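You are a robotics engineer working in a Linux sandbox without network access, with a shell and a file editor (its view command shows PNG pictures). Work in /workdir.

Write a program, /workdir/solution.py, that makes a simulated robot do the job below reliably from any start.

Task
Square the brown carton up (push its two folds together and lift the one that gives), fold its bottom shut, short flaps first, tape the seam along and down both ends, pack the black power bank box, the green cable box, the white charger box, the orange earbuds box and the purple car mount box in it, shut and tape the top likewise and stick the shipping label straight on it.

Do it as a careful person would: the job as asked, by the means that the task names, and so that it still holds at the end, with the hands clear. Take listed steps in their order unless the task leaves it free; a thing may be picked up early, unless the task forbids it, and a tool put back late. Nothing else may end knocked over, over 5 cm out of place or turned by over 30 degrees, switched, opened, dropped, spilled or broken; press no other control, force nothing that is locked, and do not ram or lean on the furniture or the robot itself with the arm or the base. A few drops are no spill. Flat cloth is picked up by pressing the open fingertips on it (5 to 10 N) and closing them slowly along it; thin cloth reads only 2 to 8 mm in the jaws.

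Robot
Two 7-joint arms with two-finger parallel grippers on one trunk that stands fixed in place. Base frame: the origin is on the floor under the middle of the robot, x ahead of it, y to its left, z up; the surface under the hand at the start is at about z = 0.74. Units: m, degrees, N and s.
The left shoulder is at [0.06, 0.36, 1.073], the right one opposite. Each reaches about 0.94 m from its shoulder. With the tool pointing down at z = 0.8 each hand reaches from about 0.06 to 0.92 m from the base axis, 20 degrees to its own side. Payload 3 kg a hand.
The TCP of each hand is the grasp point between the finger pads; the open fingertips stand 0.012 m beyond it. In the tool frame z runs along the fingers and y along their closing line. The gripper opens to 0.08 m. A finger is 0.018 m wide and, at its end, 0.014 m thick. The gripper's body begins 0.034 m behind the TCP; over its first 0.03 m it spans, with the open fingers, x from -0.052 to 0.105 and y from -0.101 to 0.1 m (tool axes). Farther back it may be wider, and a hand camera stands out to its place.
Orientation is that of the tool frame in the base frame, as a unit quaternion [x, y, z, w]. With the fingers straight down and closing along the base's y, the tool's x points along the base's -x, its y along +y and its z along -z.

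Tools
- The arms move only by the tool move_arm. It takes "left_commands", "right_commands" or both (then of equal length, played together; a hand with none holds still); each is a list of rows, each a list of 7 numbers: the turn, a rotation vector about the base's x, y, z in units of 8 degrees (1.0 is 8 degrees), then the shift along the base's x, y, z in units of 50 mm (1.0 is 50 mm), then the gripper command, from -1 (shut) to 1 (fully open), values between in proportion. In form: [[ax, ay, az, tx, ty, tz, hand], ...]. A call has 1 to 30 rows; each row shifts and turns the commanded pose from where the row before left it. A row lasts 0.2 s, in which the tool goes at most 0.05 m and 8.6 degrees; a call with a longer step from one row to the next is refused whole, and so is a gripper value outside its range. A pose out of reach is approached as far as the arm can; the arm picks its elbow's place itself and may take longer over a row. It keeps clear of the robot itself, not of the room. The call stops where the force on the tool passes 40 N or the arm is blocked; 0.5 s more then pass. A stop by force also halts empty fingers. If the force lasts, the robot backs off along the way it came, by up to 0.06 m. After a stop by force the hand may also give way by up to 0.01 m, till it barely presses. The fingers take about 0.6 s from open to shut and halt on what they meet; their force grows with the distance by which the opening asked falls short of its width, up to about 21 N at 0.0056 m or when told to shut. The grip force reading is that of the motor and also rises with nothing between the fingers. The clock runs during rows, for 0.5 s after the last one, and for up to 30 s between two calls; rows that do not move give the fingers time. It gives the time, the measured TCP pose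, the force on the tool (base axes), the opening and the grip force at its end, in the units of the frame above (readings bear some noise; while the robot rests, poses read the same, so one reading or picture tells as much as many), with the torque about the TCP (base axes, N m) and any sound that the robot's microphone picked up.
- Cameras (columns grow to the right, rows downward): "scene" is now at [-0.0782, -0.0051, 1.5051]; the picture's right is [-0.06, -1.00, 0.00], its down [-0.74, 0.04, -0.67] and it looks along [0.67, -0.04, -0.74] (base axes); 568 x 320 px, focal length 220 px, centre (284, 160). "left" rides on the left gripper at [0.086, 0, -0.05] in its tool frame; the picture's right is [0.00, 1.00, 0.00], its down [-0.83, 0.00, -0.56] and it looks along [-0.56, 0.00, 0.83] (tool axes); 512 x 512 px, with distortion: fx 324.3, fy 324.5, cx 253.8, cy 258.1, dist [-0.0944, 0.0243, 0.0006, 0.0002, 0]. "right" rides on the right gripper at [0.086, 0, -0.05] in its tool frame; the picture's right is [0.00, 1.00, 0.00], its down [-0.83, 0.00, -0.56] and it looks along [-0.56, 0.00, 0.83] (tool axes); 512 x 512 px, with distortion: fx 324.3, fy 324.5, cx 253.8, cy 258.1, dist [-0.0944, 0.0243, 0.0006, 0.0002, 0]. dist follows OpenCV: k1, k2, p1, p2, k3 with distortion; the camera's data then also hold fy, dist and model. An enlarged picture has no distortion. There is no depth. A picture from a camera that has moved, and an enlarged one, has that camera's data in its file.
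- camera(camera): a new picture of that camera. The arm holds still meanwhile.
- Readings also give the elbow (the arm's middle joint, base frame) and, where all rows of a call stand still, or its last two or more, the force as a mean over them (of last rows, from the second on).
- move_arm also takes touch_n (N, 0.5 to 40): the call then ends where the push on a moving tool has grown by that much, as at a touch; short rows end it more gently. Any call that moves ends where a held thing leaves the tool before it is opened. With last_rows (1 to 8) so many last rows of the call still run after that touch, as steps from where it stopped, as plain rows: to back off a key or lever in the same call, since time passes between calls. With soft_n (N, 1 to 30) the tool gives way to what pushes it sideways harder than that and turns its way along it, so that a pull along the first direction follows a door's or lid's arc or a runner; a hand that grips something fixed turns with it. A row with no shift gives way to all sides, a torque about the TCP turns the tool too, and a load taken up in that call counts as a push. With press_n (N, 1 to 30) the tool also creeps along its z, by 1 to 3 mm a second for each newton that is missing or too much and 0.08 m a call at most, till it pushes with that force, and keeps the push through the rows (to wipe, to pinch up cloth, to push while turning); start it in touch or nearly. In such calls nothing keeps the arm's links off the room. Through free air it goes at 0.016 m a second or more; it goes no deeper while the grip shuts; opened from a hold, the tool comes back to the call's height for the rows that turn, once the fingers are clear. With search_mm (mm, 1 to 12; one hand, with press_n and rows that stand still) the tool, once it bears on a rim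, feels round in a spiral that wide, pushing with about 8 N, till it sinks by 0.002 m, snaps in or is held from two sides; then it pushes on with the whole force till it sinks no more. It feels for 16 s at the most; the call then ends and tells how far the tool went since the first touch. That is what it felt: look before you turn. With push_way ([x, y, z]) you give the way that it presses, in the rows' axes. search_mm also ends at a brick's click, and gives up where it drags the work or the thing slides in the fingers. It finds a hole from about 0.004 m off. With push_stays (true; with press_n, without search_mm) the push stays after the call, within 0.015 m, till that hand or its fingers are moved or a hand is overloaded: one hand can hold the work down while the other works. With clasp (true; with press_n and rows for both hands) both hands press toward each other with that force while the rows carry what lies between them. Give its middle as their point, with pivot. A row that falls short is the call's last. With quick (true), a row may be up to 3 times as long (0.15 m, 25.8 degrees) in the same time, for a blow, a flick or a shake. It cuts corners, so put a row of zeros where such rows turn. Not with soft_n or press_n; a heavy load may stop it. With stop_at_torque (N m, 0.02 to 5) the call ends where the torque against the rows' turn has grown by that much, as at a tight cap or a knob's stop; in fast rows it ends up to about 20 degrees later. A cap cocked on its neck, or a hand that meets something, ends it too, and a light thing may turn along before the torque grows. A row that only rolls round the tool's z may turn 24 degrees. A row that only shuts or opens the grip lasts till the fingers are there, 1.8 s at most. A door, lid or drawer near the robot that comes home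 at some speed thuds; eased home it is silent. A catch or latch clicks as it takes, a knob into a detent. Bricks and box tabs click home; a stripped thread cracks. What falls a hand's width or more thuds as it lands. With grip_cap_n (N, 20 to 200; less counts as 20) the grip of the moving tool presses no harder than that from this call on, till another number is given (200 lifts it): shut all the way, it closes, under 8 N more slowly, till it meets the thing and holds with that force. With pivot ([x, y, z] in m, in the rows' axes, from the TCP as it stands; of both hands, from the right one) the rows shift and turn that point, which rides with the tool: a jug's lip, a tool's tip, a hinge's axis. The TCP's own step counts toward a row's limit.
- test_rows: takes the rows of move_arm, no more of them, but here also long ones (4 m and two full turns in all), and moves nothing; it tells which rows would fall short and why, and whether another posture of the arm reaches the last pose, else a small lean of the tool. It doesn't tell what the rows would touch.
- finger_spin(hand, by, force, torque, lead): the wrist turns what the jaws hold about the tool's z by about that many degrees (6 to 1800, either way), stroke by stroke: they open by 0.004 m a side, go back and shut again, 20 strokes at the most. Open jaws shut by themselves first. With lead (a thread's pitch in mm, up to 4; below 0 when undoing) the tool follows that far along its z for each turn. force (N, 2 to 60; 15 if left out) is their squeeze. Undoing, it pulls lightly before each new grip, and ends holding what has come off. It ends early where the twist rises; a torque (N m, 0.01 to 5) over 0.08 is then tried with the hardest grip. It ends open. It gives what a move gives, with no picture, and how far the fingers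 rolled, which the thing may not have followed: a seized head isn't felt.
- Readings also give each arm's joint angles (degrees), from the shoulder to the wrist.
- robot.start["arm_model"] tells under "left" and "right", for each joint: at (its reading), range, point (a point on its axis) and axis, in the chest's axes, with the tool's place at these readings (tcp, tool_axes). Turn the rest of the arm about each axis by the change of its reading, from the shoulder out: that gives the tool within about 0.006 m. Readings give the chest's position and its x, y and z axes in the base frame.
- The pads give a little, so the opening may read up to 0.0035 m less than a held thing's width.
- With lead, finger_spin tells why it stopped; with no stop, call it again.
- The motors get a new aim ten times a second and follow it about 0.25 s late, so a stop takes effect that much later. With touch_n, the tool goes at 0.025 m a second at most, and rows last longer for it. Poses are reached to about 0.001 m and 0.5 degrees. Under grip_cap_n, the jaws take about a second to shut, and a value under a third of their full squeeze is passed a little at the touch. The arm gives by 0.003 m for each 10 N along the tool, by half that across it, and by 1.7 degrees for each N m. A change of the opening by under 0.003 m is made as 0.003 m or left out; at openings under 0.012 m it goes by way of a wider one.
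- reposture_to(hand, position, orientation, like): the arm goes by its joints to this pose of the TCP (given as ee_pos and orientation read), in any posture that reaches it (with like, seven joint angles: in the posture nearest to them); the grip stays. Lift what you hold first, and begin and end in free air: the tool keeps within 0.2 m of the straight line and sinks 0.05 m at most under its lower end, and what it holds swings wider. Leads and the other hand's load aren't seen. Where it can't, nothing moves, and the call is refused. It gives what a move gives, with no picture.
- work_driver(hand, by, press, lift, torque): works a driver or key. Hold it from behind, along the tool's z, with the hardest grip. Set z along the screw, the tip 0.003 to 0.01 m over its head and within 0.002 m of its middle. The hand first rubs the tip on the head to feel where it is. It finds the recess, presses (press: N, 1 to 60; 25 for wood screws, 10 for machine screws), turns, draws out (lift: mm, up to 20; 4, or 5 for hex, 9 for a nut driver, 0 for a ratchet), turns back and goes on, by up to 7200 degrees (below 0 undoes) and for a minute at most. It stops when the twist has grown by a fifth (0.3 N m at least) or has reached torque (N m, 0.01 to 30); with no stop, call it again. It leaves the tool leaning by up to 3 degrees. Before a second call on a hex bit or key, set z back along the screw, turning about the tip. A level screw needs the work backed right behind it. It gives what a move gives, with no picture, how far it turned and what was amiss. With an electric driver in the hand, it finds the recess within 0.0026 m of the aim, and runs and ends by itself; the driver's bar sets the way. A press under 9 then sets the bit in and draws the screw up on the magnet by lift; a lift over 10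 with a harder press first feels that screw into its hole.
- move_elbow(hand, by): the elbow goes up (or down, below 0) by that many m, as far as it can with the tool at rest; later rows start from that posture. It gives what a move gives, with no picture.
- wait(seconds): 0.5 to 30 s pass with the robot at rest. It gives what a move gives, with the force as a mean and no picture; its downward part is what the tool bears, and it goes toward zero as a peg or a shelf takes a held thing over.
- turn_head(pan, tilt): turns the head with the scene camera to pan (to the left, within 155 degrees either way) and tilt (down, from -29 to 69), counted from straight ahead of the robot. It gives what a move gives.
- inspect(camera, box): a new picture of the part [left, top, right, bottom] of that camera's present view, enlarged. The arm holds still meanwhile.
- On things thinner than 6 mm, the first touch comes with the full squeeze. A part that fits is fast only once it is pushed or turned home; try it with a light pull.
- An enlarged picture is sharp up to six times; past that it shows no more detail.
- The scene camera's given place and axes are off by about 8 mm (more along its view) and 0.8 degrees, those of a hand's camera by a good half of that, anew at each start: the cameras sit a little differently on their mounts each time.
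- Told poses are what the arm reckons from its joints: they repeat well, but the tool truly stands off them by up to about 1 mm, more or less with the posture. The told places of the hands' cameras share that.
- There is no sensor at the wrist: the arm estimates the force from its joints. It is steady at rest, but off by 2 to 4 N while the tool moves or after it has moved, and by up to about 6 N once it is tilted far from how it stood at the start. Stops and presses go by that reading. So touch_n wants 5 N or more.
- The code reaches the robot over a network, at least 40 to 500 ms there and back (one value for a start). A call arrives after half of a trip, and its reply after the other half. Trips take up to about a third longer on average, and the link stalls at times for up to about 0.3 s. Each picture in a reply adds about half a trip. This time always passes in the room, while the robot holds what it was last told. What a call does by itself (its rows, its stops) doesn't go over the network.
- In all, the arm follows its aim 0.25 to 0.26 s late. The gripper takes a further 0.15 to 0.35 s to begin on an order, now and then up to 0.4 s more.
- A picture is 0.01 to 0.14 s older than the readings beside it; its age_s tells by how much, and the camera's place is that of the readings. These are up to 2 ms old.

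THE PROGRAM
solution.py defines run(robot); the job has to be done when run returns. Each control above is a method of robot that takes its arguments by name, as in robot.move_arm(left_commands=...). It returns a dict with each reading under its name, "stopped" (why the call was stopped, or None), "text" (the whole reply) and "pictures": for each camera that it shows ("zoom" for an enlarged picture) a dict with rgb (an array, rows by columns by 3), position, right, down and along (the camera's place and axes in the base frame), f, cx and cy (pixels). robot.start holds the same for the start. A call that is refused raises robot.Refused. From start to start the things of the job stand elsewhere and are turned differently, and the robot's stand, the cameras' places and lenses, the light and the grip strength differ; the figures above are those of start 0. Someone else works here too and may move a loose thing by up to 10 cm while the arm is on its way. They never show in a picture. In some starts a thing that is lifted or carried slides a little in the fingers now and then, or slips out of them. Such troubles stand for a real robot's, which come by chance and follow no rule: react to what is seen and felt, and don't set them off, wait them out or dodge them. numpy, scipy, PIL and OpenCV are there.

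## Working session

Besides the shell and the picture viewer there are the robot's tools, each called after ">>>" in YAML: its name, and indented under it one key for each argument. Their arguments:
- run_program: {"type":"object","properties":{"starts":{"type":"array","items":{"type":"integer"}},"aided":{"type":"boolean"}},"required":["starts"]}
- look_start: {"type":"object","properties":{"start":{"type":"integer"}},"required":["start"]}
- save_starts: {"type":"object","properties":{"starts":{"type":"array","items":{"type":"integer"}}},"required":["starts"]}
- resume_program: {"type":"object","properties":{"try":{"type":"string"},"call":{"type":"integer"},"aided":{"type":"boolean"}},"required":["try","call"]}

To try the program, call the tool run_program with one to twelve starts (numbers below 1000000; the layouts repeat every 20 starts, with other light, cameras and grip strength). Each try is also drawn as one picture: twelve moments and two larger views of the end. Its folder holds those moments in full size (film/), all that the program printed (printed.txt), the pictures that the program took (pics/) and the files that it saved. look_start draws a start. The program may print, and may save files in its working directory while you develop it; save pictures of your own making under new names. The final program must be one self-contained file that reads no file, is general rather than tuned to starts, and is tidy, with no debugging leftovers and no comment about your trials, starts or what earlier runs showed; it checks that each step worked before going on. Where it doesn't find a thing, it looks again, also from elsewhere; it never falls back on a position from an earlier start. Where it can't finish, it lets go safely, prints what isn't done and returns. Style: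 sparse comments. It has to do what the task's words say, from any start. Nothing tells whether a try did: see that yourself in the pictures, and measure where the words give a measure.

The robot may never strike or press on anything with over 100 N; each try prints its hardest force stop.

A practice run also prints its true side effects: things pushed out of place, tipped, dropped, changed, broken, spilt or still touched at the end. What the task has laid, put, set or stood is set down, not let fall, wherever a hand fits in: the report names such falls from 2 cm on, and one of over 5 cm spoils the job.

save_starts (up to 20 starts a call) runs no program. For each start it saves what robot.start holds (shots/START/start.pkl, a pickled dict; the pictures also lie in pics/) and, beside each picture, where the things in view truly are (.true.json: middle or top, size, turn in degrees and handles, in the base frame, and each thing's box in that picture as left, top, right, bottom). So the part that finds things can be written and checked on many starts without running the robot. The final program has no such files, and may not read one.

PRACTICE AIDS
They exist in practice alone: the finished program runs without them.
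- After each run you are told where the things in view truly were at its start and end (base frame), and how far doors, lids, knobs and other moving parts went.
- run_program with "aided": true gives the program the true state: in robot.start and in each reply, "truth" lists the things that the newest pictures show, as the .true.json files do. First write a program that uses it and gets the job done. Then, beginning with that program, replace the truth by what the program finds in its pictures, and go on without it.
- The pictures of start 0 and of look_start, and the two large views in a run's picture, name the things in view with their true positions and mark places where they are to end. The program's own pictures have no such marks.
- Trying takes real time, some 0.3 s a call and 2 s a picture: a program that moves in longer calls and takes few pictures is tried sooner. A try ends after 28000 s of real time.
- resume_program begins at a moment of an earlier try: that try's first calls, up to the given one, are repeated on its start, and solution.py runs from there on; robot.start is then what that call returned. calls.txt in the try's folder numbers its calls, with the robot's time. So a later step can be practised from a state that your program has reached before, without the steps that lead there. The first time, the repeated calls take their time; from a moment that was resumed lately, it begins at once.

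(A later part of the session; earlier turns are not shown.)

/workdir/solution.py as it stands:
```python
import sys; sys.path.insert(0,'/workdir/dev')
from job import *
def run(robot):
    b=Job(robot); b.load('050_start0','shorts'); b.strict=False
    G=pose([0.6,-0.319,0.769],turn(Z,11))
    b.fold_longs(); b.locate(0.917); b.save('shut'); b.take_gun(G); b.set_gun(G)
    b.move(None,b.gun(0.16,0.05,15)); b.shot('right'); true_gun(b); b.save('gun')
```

>>> resume_program:
  try: "050_start0"
  call: 39
  aided: true

```text
start 0: the program ran to its end; ended at 143 s after 34 calls; force stops 0; side effects: order carton back bottom is still touched; order carton front bottom is still touched; tape gun is still touched; picture: runs/057_start0/film.png
truly, at the start (base frame, m): brown carton middle [0.542, 0.046, 0.742], turned -91.0 degrees; black power bank box middle [0.491, 0.25, 0.762], turned -92.0 degrees; brown carton inside top [0.497, 0.046, 0.818], turned -91.0 degrees; green cable box middle [0.576, 0.361, 0.76], turned -92.0 degrees; white charger box middle [0.609, 0.251, 0.765], turned -90.0 degrees; orange earbuds box middle [0.691, 0.361, 0.763], turned -90.0 degrees; purple car mount box middle [0.706, 0.251, 0.765], turned -88.0 degrees; shipping label middle [0.578, -0.502, 0.815], turned -92.0 degrees; picking mat middle [0.591, 0.306, 0.744], turned -90.0 degrees; brown carton back wall middle [0.538, -0.104, 0.751], turned to 178.0 degrees (shut 90.0, open 0.0); brown carton back bottom flap middle [0.45, -0.103, 0.751], turned to 0.0 degrees (shut 90.0, open 0.0); brown carton back top flap middle [0.627, -0.106, 0.751], turned to 0.0 degrees (shut 90.0, open 0.0); brown carton left bottom flap middle [0.457, 0.082, 0.748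], turned to 0.0 degrees (shut 90.0, open 0.0); brown carton front bottom flap middle [0.453, 0.047, 0.742], turned to 0.0 degrees (shut 90.0, open 0.0); brown carton left wall middle [0.542, 0.081, 0.748], turned to 2.0 degrees (shut 90.0, open 0.0); brown carton front top flap middle [0.63, 0.044, 0.742], turned to 0.0 degrees (shut 90.0, open 0.0)
truly, at the end (base frame, m): brown carton middle [0.548, 0.045, 0.867], turned 179.0 degrees; black power bank box middle [0.491, 0.25, 0.762], turned -92.0 degrees; brown carton inside top [0.547, -0.031, 0.911], turned 179.0 degrees; green cable box middle [0.576, 0.361, 0.76], turned -92.0 degrees; white charger box middle [0.609, 0.251, 0.765], turned -90.0 degrees; shipping label middle [0.578, -0.502, 0.815], turned -92.0 degrees; brown carton right bottom flap middle [0.472, -0.031, 0.913], turned to 89.6 degrees (shut 90.0, open 0.0); red tape gun middle [0.792, -0.037, 1.091], turned 167.0 degrees; brown carton front bottom flap middle [0.547, 0.007, 0.918], turned to 88.1 degrees (shut 90.0, open 0.0); brown carton right wall middle [0.434, -0.03, 0.866], turned to 89.4 degrees (shut 90.0, open 0.0); brown carton back bottom flap middle [0.545, -0.07, 0.918], turned to 88.1 degrees (shut 90.0, open 0.0); brown carton back wall middle [0.545, -0.108, 0.866], turned to 90.6 degrees (shut 90.0, open 0.0); brown carton left bottom flap middle [0.62, -0.032, 0.913], turned to 89.6 degrees (shut 90.0, open 0.0); brown carton right top flap middle [0.434, -0.03, 0.781], turned to 0.0 degrees (shut 90.0, open 0.0); brown carton front top flap middle [0.548, 0.045, 0.778], turned to 1.0 degrees (shut 90.0, open 0.0); brown carton back top flap middle [0.545, -0.104, 0.778], turned to 6.0 degrees (shut 90.0, open 0.0)
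truly, parts that move: brown carton back wall turns from 90 (shut) to 0 (open) degrees: 178 at the start, 90.1 to 178 on the way, 90.6 at the end; brown carton back bottom flap turns from 90 (shut) to 0 (open) degrees: 0 at the start, 0 to 90.3 on the way, 88.1 at the end; brown carton back top flap turns from 90 (shut) to 0 (open) degrees: 0 at the start, 0 to 11 on the way, 6 at the end; brown carton left bottom flap turns from 90 (shut) to 0 (open) degrees: 0 at the start, 0 to 93.4 on the way, 89.6 at the end; brown carton front bottom flap turns from 90 (shut) to 0 (open) degrees: 0 at the start, 0 to 90.3 on the way, 88.1 at the end; brown carton left wall turns from 90 (shut) to 0 (open) degrees: 2 at the start, 2 to 89.9 on the way, 89.7 at the end; brown carton front top flap turns from 90 (shut) to 0 (open) degrees: 0 at the start, -0.5 to 1 on the way, 1 at the end; brown carton right bottom flap turns from 90 (shut) to 0 (open) degrees: 69.4 at the start, 69.4 to 93.9 on the way, 89.6 at the end
None] Bw=90 Bbf=90 Btf=11 lbf=90 fbf=-0 lw=90 ltf=0 rbf=90
#49 t102  | l [0.474, -0.01, 0.93] e[1, 3, 4] 0d F[0.8, 1.9, 10.9] g0.0/16 
#50 t105  | l [0.474, -0.01, 0.933] e[1, 3, 7] 0d F[2.0, 1.5, 2.8] g19.5/0 
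   carton  [ [0.546, 0.047, 0.866] y-180.0 t91] [i [0.546, -0.03, 0.91] y-180.0 tNone] Bw=90 Bbf=90 lbf=90 fbf=88 lw=90 ltf=0 rw=90 rbf=90
#52 t108  | r [0.648, -0.194, 1.018] e[0, 1, -1] 0d F[0.0, -0.6, -0.9] g0.0/12 
   carton  [ [0.547, 0.045, 0.866] y179.0 t90] [i [0.546, -0.032, 0.911] y179.0 tNone] Bw=90 Bbf=88 lbf=90 fbf=88 ftf=-0 rw=90 rbf=90 rtf=0
== checkpoint shut call 53
#54 t113  | r [0.571, -0.34, 0.875] e[0, 1, 0] 0d F[-0.4, 0.3, -0.2] g54.5/0 
#55 t115  | r [0.571, -0.342, 0.775] e[0, -1, -1] 0d F[0.0, -0.4, -0.4] g54.5/0 
#56 t118  | r [0.57, -0.342, 0.776] e[0, 0, 0] 1d F[-0.2, 1.3, 2.1] g24.3/21 
#57 t119  | r [0.57, -0.342, 0.874] e[0, 0, -1] 0d F[-0.4, -0.4, -5.1] g22.0/21 
#58 t122  | r [0.571, -0.343, 1.044] e[0, -1, -1] 0d F[-0.4, 1.1, -4.5] g22.0/21 
#59 t128  | r [0.598, -0.316, 0.987] e[0, 0, -1] 0d F[-0.2, -0.7, -3.2] g22.0/21 
   joints [-71, -33, 110, 123, 40, 52, 15] [-59, 1, 55, 143, 115, 47, 24]
   grasp in gun [-0.0331 -0.0168  0.0053] droop 10.5 twist 0.6 roller [ 0.577 -0.336  0.811] 79 True
#61 t130  | r [0.597, -0.315, 0.937] e[-1, 1, -1] 0d F[0.2, 0.4, -3.8] g22.0/21 
#62 t131  | r [0.598, -0.316, 0.93] e[0, 0, 3] 0d F[0.7, 0.9, 8.5] g22.0/21 
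#63 t133  | r [0.598, -0.315, 0.93] e[0, 1, 3] 0d F[-0.7, 1.8, 10.2] g22.0/21 
   grasp in gun [-0.0328 -0.017   0.0047] droop -0.5 twist 0.5 roller [ 0.577 -0.333  0.754] 79 True
#65 t135  | r [0.598, -0.316, 0.929] e[0, 0, 2] 0d F[0.1, 0.9, 9.0] g22.0/22 
   grasp in gun [-0.0325 -0.0172  0.0043] droop -9.6 twist 0.5 roller [ 0.579 -0.334  0.754] 80 True
#67 t136  | r [0.598, -0.316, 0.929] e[0, 0, 2] 0d F[-1.5, 0.3, 7.4] g22.0/20 
   grasp in gun [-0.0318 -0.0169  0.0043] droop -12.1 twist 0.7 roller [ 0.607 -0.307  0.753] 93 True
#69 t138  | r [0.597, -0.316, 0.947] e[-1, 0, -1] 0d F[-0.1, 0.9, -3.2] g22.0/21 
   grasp in gun [-0.0325 -0.0163  0.0046] droop -12.2 twist 0.4 roller [ 0.605 -0.305  0.77 ] 93 True
   joints [-71, -32, 110, 123, 40, 52, 15] [-67, 39, 50, 138, 104, 74, -5]
#71 t141  | r [0.597, -0.316, 1.143] e[-1, 0, -2] 0d F[0.7, 1.8, -4.1] g22.0/21 
#72 t143  | r [0.784, -0.044, 1.127] e[0, -1, 0] 0d F[0.7, 1.5, -3.9] g22.0/21 
   grasp in gun [-0.0338 -0.0169  0.0062] droop -12.0 twist 0.5 roller [ 0.709 -0.027  0.965] 93 True
== checkpoint gun call 73
```

```bash
cd /workdir; ls dev runs | tail -80
```

```text
dev:
__pycache__
base0.py
core.py
job.py
mont.py
vis0.py

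runs:
002_start1
003_start0
004_start0
005_start0
006_start17
007_start0
008_start0
009_start0
010_start0
011_start0
012_start0
013_start0
014_start0
015_start0
016_start0
017_start0
018_start0
019_start0
020_start0
021_start0
022_start0
023_start0
024_start0
025_start0
026_start0
027_start0
028_start0
029_start0
030_start0
031_start0
032_start0
033_start0
034_start0
035_start0
036_start0
037_start0
038_start0
039_start0
040_start0
041_start0
042_start0
043_start0
044_start0
045_start0
046_start0
047_start0
048_start0
049_start0
050_start0
051_start0
052_start0
053_start0
054_start0
055_start0
056_start0
057_start0
```

```bash
cd /workdir; cat dev/core.py; cat dev/job.py
```

```text
import pickle, time
import numpy as np
from scipy.spatial.transform import Rotation
from PIL import Image

TABLE = 0.74
HANDS = ('left', 'right')
X, Y, Z = np.eye(3)

def unit(v):
    v = np.asarray(v, float)
    return v / np.linalg.norm(v)

def turn(axis, degrees):
    return Rotation.from_rotvec(unit(axis) * np.radians(degrees)).as_matrix()

def rotvec(R):
    return Rotation.from_matrix(R).as_rotvec(degrees=True)

def pose(p=(0, 0, 0), R=np.eye(3)):
    T = np.eye(4)
    T[:3, :3], T[:3, 3] = R, p
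    return T

def aim(z, x):
    """Tool axes with the fingers along z and the camera's side toward x."""
    z = unit(z)
    x = unit(np.asarray(x, float) - z * np.dot(x, z))
    return np.column_stack([x, np.cross(z, x), z])

def at(T, p):
    return np.asarray(p, float) @ T[:3, :3].T + T[:3, 3]

def shifted(T, d):
    return pose(T[:3, 3] + d, T[:3, :3])

def about(point, axis, degrees):
    R = turn(axis, degrees)
    return pose(point - R @ point, R)

sind, cosd = (lambda a: np.sin(np.radians(a))), (lambda a: np.cos(np.radians(a)))
inv = np.linalg.inv
DOWN = aim(-Z, -X)

class Stuck(Exception):
    pass

class Arm:
    REST = np.array([0, 15, 15, 120, 20, 65, -45.])
    WEIGHT = np.array([1, 0.3, 1.5, 0.2, 0.35, 0.5, 0.1])

    def __init__(self, model, chest):
        self.zero, self.range = np.array(model['at']), np.array(model['range'])
        self.points = at(chest, model['point'])
        self.axes = [chest[:3, :3] @ unit(a) for a in model['axis']]
        self.tool = chest @ pose(model['tcp'], Rotation.from_matrix(np.array(model['tool_axes']).T).as_matrix())

    def chain(self, q):
        T, points, axes = np.eye(4), [], []
        for p, a, d in zip(self.points, self.axes, q - self.zero):
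            points.append(at(T, p))
            axes.append(T[:3, :3] @ a)
            T = T @ about(p, a, d)
        return T @ self.tool, np.array(points), np.array(axes)

    def solve(self, goal, seed, steps=60):
        q = np.array(seed, float)
        for _ in range(steps):
            T, points, axes = self.chain(q)
            miss = np.r_[goal[:3, 3] - T[:3, 3], 0.2 * np.radians(rotvec(goal[:3, :3] @ T[:3, :3].T))]
            J = np.vstack([np.cross(axes, T[:3, 3] - points).T, 0.2 * axes.T])
            free = np.linalg.svd(J)[2][-1]
            step = J.T @ np.linalg.solve(J @ J.T + 2e-4 * np.eye(6), miss)
            step += 0.5 * free * (free @ (self.WEIGHT * np.radians(self.REST - q)))
            q = np.clip(q + np.degrees(step) * min(1, 0.4 / np.abs(step).max()), self.range[:, 0] + 3, self.range[:, 1] - 3)
            if np.abs(step).max() < 2e-3:
                break
        return q, np.linalg.norm(miss)

    def posture(self, goal):
        tries = [self.solve(goal, [0, 20, 20, 120, bend, 65, roll]) for bend in (10, 70) for roll in (-150, -45, 60)]
        return min(tries, key=lambda t: 1e7 * max(t[1] - 0.002, 0) + self.WEIGHT @ (t[0] - self.REST) ** 2)

class Rig:
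    def __init__(self, robot):
        self.robot, self.now = robot, robot.start
        self.cmd = {h: self.tcp(h) for h in HANDS}
        self.opening = {h: 0.08 for h in HANDS}
        self.calls = 0
        self.truth = {}
        self.verbose = True
        self.model()
        self.note(robot.start)

    def model(self):
        s = self.robot.start
        if 'arm_model' not in s:
            s = pickle.load(open('/workdir/shots/0/start.pkl', 'rb'))
        chest = pose(s['chest position'], np.array(s['chest axes']).T)
        self.arms = {h: Arm(s['arm_model'][h], chest) for h in HANDS}

    def swing(self, h, goal, over=None):
        """Poses up to a height, across while the wrist turns as its joints would, and down to the goal."""
        arm, begin = self.arms[h], self.cmd[h]
        q0 = np.array(self.now[h + '_joint angles'])
        q1, miss = arm.posture(goal)
        if miss > 0.01:
            raise Stuck(f'a pose is out of the {h} arm\'s reach')
        a, b = begin[:3, 3].copy(), goal[:3, 3].copy()
        a[2], b[2] = max(a[2], over or 0), max(b[2], over or 0)
        way = [pose(a + t * (b - a), arm.chain(q0 + t * (q1 - q0))[0][:3, :3]) for t in np.arange(1, 6) / 6]
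        return [pose(a, begin[:3, :3])] + way + [pose(b, goal[:3, :3]), goal]

    def go(self, left=None, right=None, over=None, **opts):
        return self.move(*[None if T is None else self.swing(h, T, over) for h, T in zip(HANDS, (left, right))], **opts)

    def note(self, r):
        for t in r.get('truth') or []:
            self.truth[t['name']] = dict(t, call=self.calls)

    def call(self, name, **kw):
        r = getattr(self.robot, name)(**kw)
        self.calls += 1
        if 'left_ee_pos' in r:
            self.now = r
        self.note(r)
        return r

    def tcp(self, h):
        return pose(self.now[h + '_ee_pos'], Rotation.from_quat(self.now[h + '_orientation']).as_matrix())

    def force(self, h):
        return np.array(self.now[h + '_contact_force'])

    def gap(self, h):
        return self.now[h + '_finger_gap']

    def move(self, left=None, right=None, speed=0.22, spin=38, grip=None, rest=0, tag='', **opts):
        ways = {h: (w if isinstance(w, list) else [w]) for h, w in zip(HANDS, (left, right)) if w is not None}
        self.opening.update(grip or {})
        for h in grip or {}:
            ways.setdefault(h, [self.cmd[h]])
        count = max(map(len, ways.values()))
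        rows, ends = {h: [] for h in ways}, {h: [] for h in ways}
        last = {h: self.cmd[h] for h in ways}
        for i in range(count):
            goal = {h: w[min(i, len(w) - 1)] for h, w in ways.items()}
            step = {h: (goal[h][:3, 3] - last[h][:3, 3], rotvec(goal[h][:3, :3] @ last[h][:3, :3].T)) for h in ways}
            n = max(int(np.ceil(max(np.linalg.norm(d) / speed, np.linalg.norm(w) / spin, 0.01) / 0.2 - 1e-6)) for d, w in step.values())
            for h, (d, w) in step.items():
                rows[h] += [[*(w / n / 8), *(d / n / 0.05), self.opening[h] / 0.04 - 1]] * n
            last = goal
        for h in ways:
            rows[h] += [[0.0] * 6 + [self.opening[h] / 0.04 - 1]] * rest
        total = len(next(iter(rows.values())))
        for k in range(0, total, 30):
            r = self.call('move_arm', **{h + '_commands': [[float(v) for v in row] for row in rows[h][k:k + 30]] for h in ways}, **opts)
            short = [k for k in r if 'out of reach' in k]
            if r['stopped'] or short:
                break
        for h in ways:
            self.cmd[h] = self.tcp(h) if r['stopped'] or short or 'press_n' in opts else last[h]
        if self.verbose:
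            o = f"#{self.calls} t{r['time']:.0f} {tag}"
            for h in ways:
                T = self.tcp(h)
                e = np.round((T[:3, 3] - last[h][:3, 3]) * 1000).astype(int)
                o += f" | {h[0]} {np.round(T[:3, 3], 3).tolist()} e{e.tolist()} {np.linalg.norm(rotvec(T[:3, :3] @ last[h][:3, :3].T)):.0f}d F{self.force(h).tolist()} g{self.gap(h) * 1000:.1f}/{self.now[h + '_grasp_force']:.0f}"
            extra = {k: str(v)[:90] for k, v in r.items() if not k.startswith(('left_', 'right_', 'chest', 'head', 'left joints', 'right joints', 'stopped in', 'stops so')) and k not in ('time', 'text', 'pictures', 'truth') and v}
            print(o, extra or '')
        if short:
            self.joints()
            raise Stuck(r[short[0]])
        if r['stopped'] and 'touch_n' not in opts and self.strict:
            self.joints()
            raise Stuck(r['stopped'])
        return r['stopped']

    strict = True

    def grip(self, rest=0, **openings):
        return self.move(grip=openings, rest=rest)

    def sync(self):
        self.call('wait', seconds=0.5)
        self.cmd = {h: self.tcp(h) for h in HANDS}

    def joints(self):
        print('   joints', *[np.round(self.now[h + '_joint angles']).astype(int).tolist() for h in HANDS])

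    def shot(self, cam, name=None, box=None):
        r = self.call('camera', camera=cam) if box is None else self.call('inspect', camera=cam, box=[int(b) for b in box])
        p = list(r['pictures'].values())[0]
        if name:
            Image.fromarray(p['rgb']).save(name + '.png')
        return p

    def lookpose(self, cam, target, down):
        cam = np.array(cam, float); a = unit(np.array(target) - cam)
        dn = unit(np.array(down, float) - a * (np.dot(down, a))); r = np.cross(dn, a)
        R = np.array([r, dn, a]).T @ np.array([[0, 1, 0], [-.827, 0, -.562], [-.562, 0, .827]])
        R = Rotation.from_matrix(R).as_matrix()
        return pose(cam - R @ [0.086, 0, -0.05], R)

    def peek(self, name, centre, half=0.25):
        from vis0 import project
        cam = self.robot.start['pictures'].get('scene') if not hasattr(self, 'scene') else self.scene
        self.scene = {k: v for k, v in cam.items() if k != 'rgb'}
        c = project(cam, centre); s = half * cam['f'] / np.linalg.norm(centre - cam['position'])
        return self.shot('scene', name, [max(0, c[0] - s * 1.775), max(0, c[1] - s), min(568, c[0] + s * 1.775), min(320, c[1] + s)])

    def carton(self):
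        o = ''
        for n, t in self.truth.items():
            if n.startswith('brown') and t['call'] == self.calls:
                s = ''.join(w[0] for w in n.split()[2:]) if 'back' not in n else 'B' + ''.join(w[0] for w in n.split()[3:])
                o += f" {s}={t['now']:.0f}" if 'now' in t else f" [{s} {t.get('centre', t.get('top'))} y{t.get('yaw')} t{t.get('tilt')}]"
        print('   carton', o)

    def save(self, name):
        pickle.dump({k: v for k, v in self.__dict__.items() if k not in ('robot', 'arms')}, open(f'ck_{name}.pkl', 'wb'))
        print(f'== checkpoint {name} call {self.calls}')

    def load(self, run, name):
        self.__dict__.update(pickle.load(open(f'/workdir/runs/{run}/ck_{name}.pkl', 'rb')))

def true_gun(b):
    t = b.truth['red tape gun']; T = b.tcp('right')
    c, h = np.array(t['centre']), np.array(t['handles'][0])
    v = T[:3, 1] * b.__dict__.get('vsign', 1)
    u = unit(c - h - 0.0164 * v); v = unit(v - u * (u @ v))
    G = pose(c, np.column_stack([u, v, np.cross(u, v)]))
    g = inv(G) @ T
    print('   grasp in gun', np.round(g[:3, 3], 4), 'droop', round(np.degrees(np.arcsin(g[0, 2])), 1), 'twist', round(np.degrees(np.arcsin(g[0, 1])), 1), 'roller', np.round(at(G, [0.1415, -0.0505, 0]), 3), t['tilt'], t['call'] == b.calls)
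    return g
from core import *

ROLLER = np.array([0.1415, -0.0505, 0])

class Job(Rig):
    held = np.array([-0.033, -0.0165, 0.0065])
    droop = 21.5

    def sounds(self):
        return self.now.get('heard') or ''

    def look(self, name=None, half=0.2):
        self.peek(name, self.K[:3, 3], half)
        self.carton()

    def locate(self, z):
        self.look()
        t = self.truth['brown carton inside']
        self.K = pose([*t['top'][:2], z], turn(Z, (t['yaw'] + 90) % 180 - 90))

    def local(self, T, d):
        return shifted(T, self.K[:3, :3] @ d)

    def push(self, h):
        return self.K[:3, :3].T @ np.array(self.now.get(h + '_mean force', self.now[h + '_contact_force']))

    def pairs(self, make, *way, **opts):
        return self.move(*[[make(s, *w) for w in way] for s in (1, -1)], tag=str(way[-1]), **opts)

    def end_hand(self, s, x, z):
        return self.K @ pose([s * x, 0, z + 0.012], aim(-Z, s * Y))

    def fold_shorts(self):
        self.go(*[self.end_hand(s, 0.142, 0.096) for s in (1, -1)], over=self.K[2, 3] + 0.143, grip=dict(left=0, right=0))
        self.pairs(self.end_hand, (0.142, 0.058), (0.131, 0.058), speed=0.1)
        for g in (0.03, 0.055, 0.08):
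            self.grip(left=g, right=g)
        self.pairs(self.end_hand, (0.118, 0.046), (0.108, 0.031), (0.108, 0.011), (0.118, 0.001), (0.127, -0.004), (0.127, -0.021), speed=0.06, rest=12)
        self.pairs(self.end_hand, (0.127, 0.1))

    def fold_longs(self):
        def tips(z): return self.K @ pose([0, 0.04, z + 0.012], aim(-Z, Y))
        def right(a, lift=0):
            r, off, tilt = (np.interp(a, [0, 35, 50, 60, 70, 80, 90], v) for v in (
                [0.0725, 0.0725, 0.0725, 0.072, 0.066, 0.058, 0.054], [0, 0, 0.002, 0.0036, 0.006, 0.007, 0.003], [12, 25, 30, 40, 45, 45, 45]))
            p = [0.085, r * sind(a) - off * cosd(a) - 0.077, r * cosd(a) + off * sind(a) + lift]
            return self.K @ pose(p, aim([0, sind(tilt), -cosd(tilt)], -Y)) @ pose(-0.012 * Z)
        def left(a, lift=0):
            r = np.interp(a, [50, 90], [0.0725, 0.077])
            return self.K @ pose([-0.07, 0.077 - r * sind(a), r * cosd(a) + 0.012 + lift], DOWN)
        self.move(None, self.local(self.cmd['right'], [0.03, -0.17, 0.02]))
        self.go(tips(0.1), right(0, 0.03), grip=dict(right=0))
        self.move([tips(0.04), tips(-0.007)], speed=0.08, rest=2)
        self.move(None, [right(a) for a in range(0, 36, 5)], speed=0.04, rest=1)
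        self.move([tips(0.1), self.local(tips(0.1), [-0.05, 0.12, 0.01])])
        self.move(None, [right(a) for a in range(40, 91, 5)], speed=0.05, rest=1)
        self.go(self.local(left(0, 0.03), 0.1 * Y), grip=dict(left=0))
        self.move(left(0, 0.03))
        self.look()
        self.move([left(a) for a in range(0, 85, 7)] + [left(90, -0.003)], speed=0.045, rest=1)
        self.move(grip=dict(left=0.02), rest=3)
        self.look()
        self.move(None, [self.local(self.cmd['right'], d) for d in ([0, -0.02, 0.03], [0.02, -0.15, 0.09])], speed=0.15)

    def in_hand(self, droop=None):
        return pose(self.held, turn(Y, -(self.droop if droop is None else droop)) @ DOWN)

    def gun(self, x, z, lean, yaw=0, frame=None, droop=None):
        R = turn(Z, yaw) @ np.column_stack([-Z, X, -Y]) @ turn(Z, -lean)
        return (self.K if frame is None else frame) @ pose([x, 0, z], R) @ pose(-ROLLER) @ self.in_hand(droop)

    def roll(self, *way, speed=0.03, spin=20):
        self.move(right=[self.gun(*w) for w in way], speed=speed, spin=spin, rest=3, tag=str(np.round(way[-1], 4).tolist()))
        return self.sounds()

    def take_gun(self, G):
        self.held, self.droop = Job.held.copy(), Job.droop
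        level = G @ self.in_hand(0)
        grasp = G @ pose(self.held, turn(X, -10) @ DOWN)
        self.go(right=shifted(grasp, 0.1 * Z), over=1.05, grip=dict(right=0.055))
        self.move(right=grasp, speed=0.1)
        self.grip(right=0, rest=5)
        self.move(right=shifted(level, 0.1 * Z), speed=0.1, rest=1)
        self.move(right=shifted(level, 0.27 * Z))

    def set_gun(self, G):
        spot = pose([max(G[0, 3], 0.55), G[1, 3] + 0.01, TABLE], turn(Z, -45))
        def stand(z, droop): return self.gun(0, z, -10, frame=spot, droop=droop)
        self.go(right=stand(0.07, 21.5)); self.joints()
        self.shot('right'); true_gun(self)
        self.move(right=stand(0.02, 21.5), speed=0.1)
        self.move(right=stand(0.009, 21.5), speed=0.03, rest=2)
        for d in (10, 0, -15):
            self.move(right=stand(0.009, d), spin=25, rest=2)
            self.shot('right'); true_gun(self)
        self.droop = -15
        self.move(right=stand(0.03, -15), speed=0.05, rest=2)
        self.shot('right', 'set'); true_gun(self); self.joints()
        self.move(right=stand(self.K[2, 3] - TABLE + 0.05, -15))

    def return_gun(self, G):
        self.go(right=shifted(G @ self.in_hand(21.5), 0.12 * Z), over=1.1)
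        self.move(right=shifted(G @ self.in_hand(21.5), 0.012 * Z), speed=0.1)
        self.move(right=G @ self.in_hand(21.5), speed=0.03, rest=3)
        self.grip(right=0.05, rest=3)
        self.move(right=shifted(G @ self.in_hand(21.5), 0.12 * Z), speed=0.1)
```

```bash
cd /workdir/runs; for r in 007 008 018 022; do echo "=== $r"; cat ${r}_start0/solution.py; done
```

```text
=== 007
import sys; sys.path.insert(0,'/workdir/dev')
from core import *
def run(robot):
    b=Rig(robot)
    t=b.truth['brown carton']
    C=pose([t['centre'][0],t['centre'][1],TABLE],turn(Z,t['yaw']+90))
    L=lambda y,z,tilt=0: C@pose([0,y,z+0.012],turn(X,-tilt)@aim(-Z,Y))
    R=lambda y,z,tilt=0: C@pose([0,y,z+0.012],turn(X,tilt)@aim(-Z,-Y))
    b.move(L(0.13,0.12),R(-0.28,0.12),grip=dict(left=0.04,right=0.04)); b.joints()
    b.move(L(0.128,0.002),R(-0.278,0.002,-4),speed=0.1,rest=2)
    b.peek('a0',C[:3,3],0.35)
    b.move(L(0.119,0.002),speed=0.02)
    b.move(None,R(-0.26,0.002,-4),speed=0.02,touch_n=6)
    y0=at(inv(C),b.tcp('right')[:3,3])[1]; print('y0',y0)
    b.save('sq0')
    for th in [5,10,20,30,45]:
        a=np.radians(th)
        b.move(None,R(y0+0.152*(1-np.cos(a))+0.001,0.002+0.15*(np.sin(a)-0.035)-0.0001*th,-4),speed=0.05,rest=2)
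        if th in(10,45): b.peek(f'a{th}',C[:3,3],0.35); b.carton()
    b.save('sq45')
    b.move(None,shifted(b.cmd['right'],[0,-0.06,0]),speed=0.05,rest=2)
    b.peek('b',C[:3,3],0.35); b.carton()
=== 008
import sys; sys.path.insert(0,'/workdir/dev')
from core import *
def run(robot):
    b=Rig(robot); b.load('007_start0','sq0')
    C=pose([0.542,0.046,TABLE],turn(Z,-1))
    sd,cd=lambda a:np.sin(np.radians(a)),lambda a:np.cos(np.radians(a))
    def hands(th,ps,fl=None):
        B=np.array([0,-0.108,0.0])
        Lf=B+0.218*np.array([0,cd(ps),sd(ps)])+[0,0,0.004]; Rf=B+0.149*np.array([0,-cd(th-ps),sd(th-ps)])+[0,0,0.003]
        fl=max(0,th-ps-36) if fl is None else fl; fr=max(0,ps-33)
        return (C@pose(Lf,turn(X,-fl)@aim(-Z,Y))@pose([0.009,0,-0.009]), C@pose(Rf,turn(X,fr)@aim(-Z,-Y))@pose([0.009,0,-0.006]))
    def run_(ths,**k):
        H=[hands(t,max(0,(t-28)*50/94)) for t in ths]
        b.move([h[0] for h in H],[h[1] for h in H],speed=0.06,rest=2,tag=str(ths[-1]),**k)
    run_([4,8,12,16,20]); run_([25,30,35,40]); run_([45,50,55,60]); b.peek('a60',C[:3,3]+[0,0,.08],0.2); b.carton()
    run_([66,72,78,84,90]); b.peek('a90',C[:3,3]+[0,0,.08],0.2); b.carton()
    b.save('sq90')
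    run_([98,106,114,122]); b.peek('a122',C[:3,3]+[0,0,.08],0.2); b.carton()
    b.save('sq122')
    for th,ps in [(110,45),(100,38),(92,30),(90,20)]:
        l,r=hands(th,ps); b.move(l,r,speed=0.06,rest=2,tag=str(th))
    b.peek('b',C[:3,3]+[0,0,.08],0.2); b.carton()
    b.move(shifted(l,[0,0.05,0.01]),shifted(r,[0,-0.05,0]),speed=0.03,rest=2)
    b.peek('c',C[:3,3]+[0,0,.08],0.2); b.carton()
    b.save('sqd')
=== 018
import sys; sys.path.insert(0,'/workdir/dev')
from core import *
def run(robot):
    b=Rig(robot); b.load('008_start0','sq90')
    def hands(th,ps,s):
        C=pose([0.542,0.046+0.127*s,TABLE],turn(Z,-1+s))
        B=np.array([0,-0.108,0.0]); w=np.array([0,-cosd(th-ps),sind(th-ps)])
        Lf=B+0.218*np.array([0,cosd(ps),sind(ps)])+[0,0,0.004]; Rf=B+0.149*w+[0,0,0.003]
        fl=max(0,th-ps-38); fr=max(0,ps-36)
        return (C@pose(Lf,turn(X,-fl)@aim(-Z,Y))@pose([0.009,0,-0.009]), C@pose(Rf,turn(X,fr)@aim(-Z,-Y))@pose([0.009,0,-0.006]))
    def run_(ws,rest=2,**k):
        H=[hands(*w) for w in ws]
        b.move([h[0] for h in H],[h[1] for h in H],speed=0.07,rest=rest,tag=str(ws[-1]),**k)
    c=np.array([0.54,0,0.85])
    run_([(98,38,.1),(106,43,.2),(114,48,.3),(122,53,.4),(130,57,.5),(134,60,.5)],rest=20); b.peek('a',c,0.2); b.carton()
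    b.save('sq135')
    run_([(125,63,.6),(115,67,.7),(105,71,.85),(96,74,1)]); b.peek('b',c,0.2); b.carton()
    run_([(88,76,1)]); b.peek('c',c,0.2); b.carton()
    l,r=b.cmd['left'],b.cmd['right']
    b.move(shifted(l,[0,0.05,0.0]),shifted(r,[0,-0.03,0.0]),speed=0.03,rest=2)
    b.peek('d',c,0.2); b.carton(); b.joints()
    b.save('sqd')
=== 022
import sys; sys.path.insert(0,'/workdir/dev')
from core import *
def run(robot):
    b=Rig(robot); b.load('018_start0','sqd')
    c=np.array([0.54,0,0.87])
    def hand(side,p,out):
        return pose(np.array(p)+side*Y*(0.0787+out+0.012),aim(-side*Y,-X))
    def both(K,ol,orr):
        return K@hand(1,[-0.005,0,0.048],ol),K@hand(-1,[-0.005,0,0.042],orr)
    K=pose([0.542,-0.015,TABLE+0.114])
    l,r=both(K,0.11,0.03)
    b.move([shifted(b.cmd['left'],[0,0.04,0.02]),shifted(l,[0,0,0.05]),l],[shifted(b.cmd['right'],[0,-0.01,0.14]),shifted(r,[0,0,0.05]),r]); b.joints()
    b.peek('a',c,0.2); b.carton()
    b.move(*both(K,0.004,0.004),speed=0.05,rest=2)
    b.move(*both(K,-0.004,-0.004),speed=0.02,rest=3)
    b.peek('b',c,0.2); b.carton()
    W=[both(pose([0.542,-0.015,TABLE+0.114*cosd(a)+0.127*sind(a)+0.015],turn(Y,a)),-0.004,-0.004) for a in np.arange(0,91,7.5)]
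    b.move([w[0] for w in W],[w[1] for w in W],speed=0.1,rest=2); b.peek('d',c,0.2); b.carton(); b.joints()
    K=pose([0.542,-0.015,TABLE+0.127],turn(Y,90))
    b.move(*both(K,-0.004,-0.004),speed=0.03,rest=3)
    b.move(*both(K,0.04,0.04),speed=0.04,rest=3); b.peek('e',c,0.2); b.carton()
    b.save('stood')
    for n,t in b.truth.items():
        if n.startswith('brown') and t['call']==b.calls: print(n[13:],t.get('centre'),t.get('pivot'))
```

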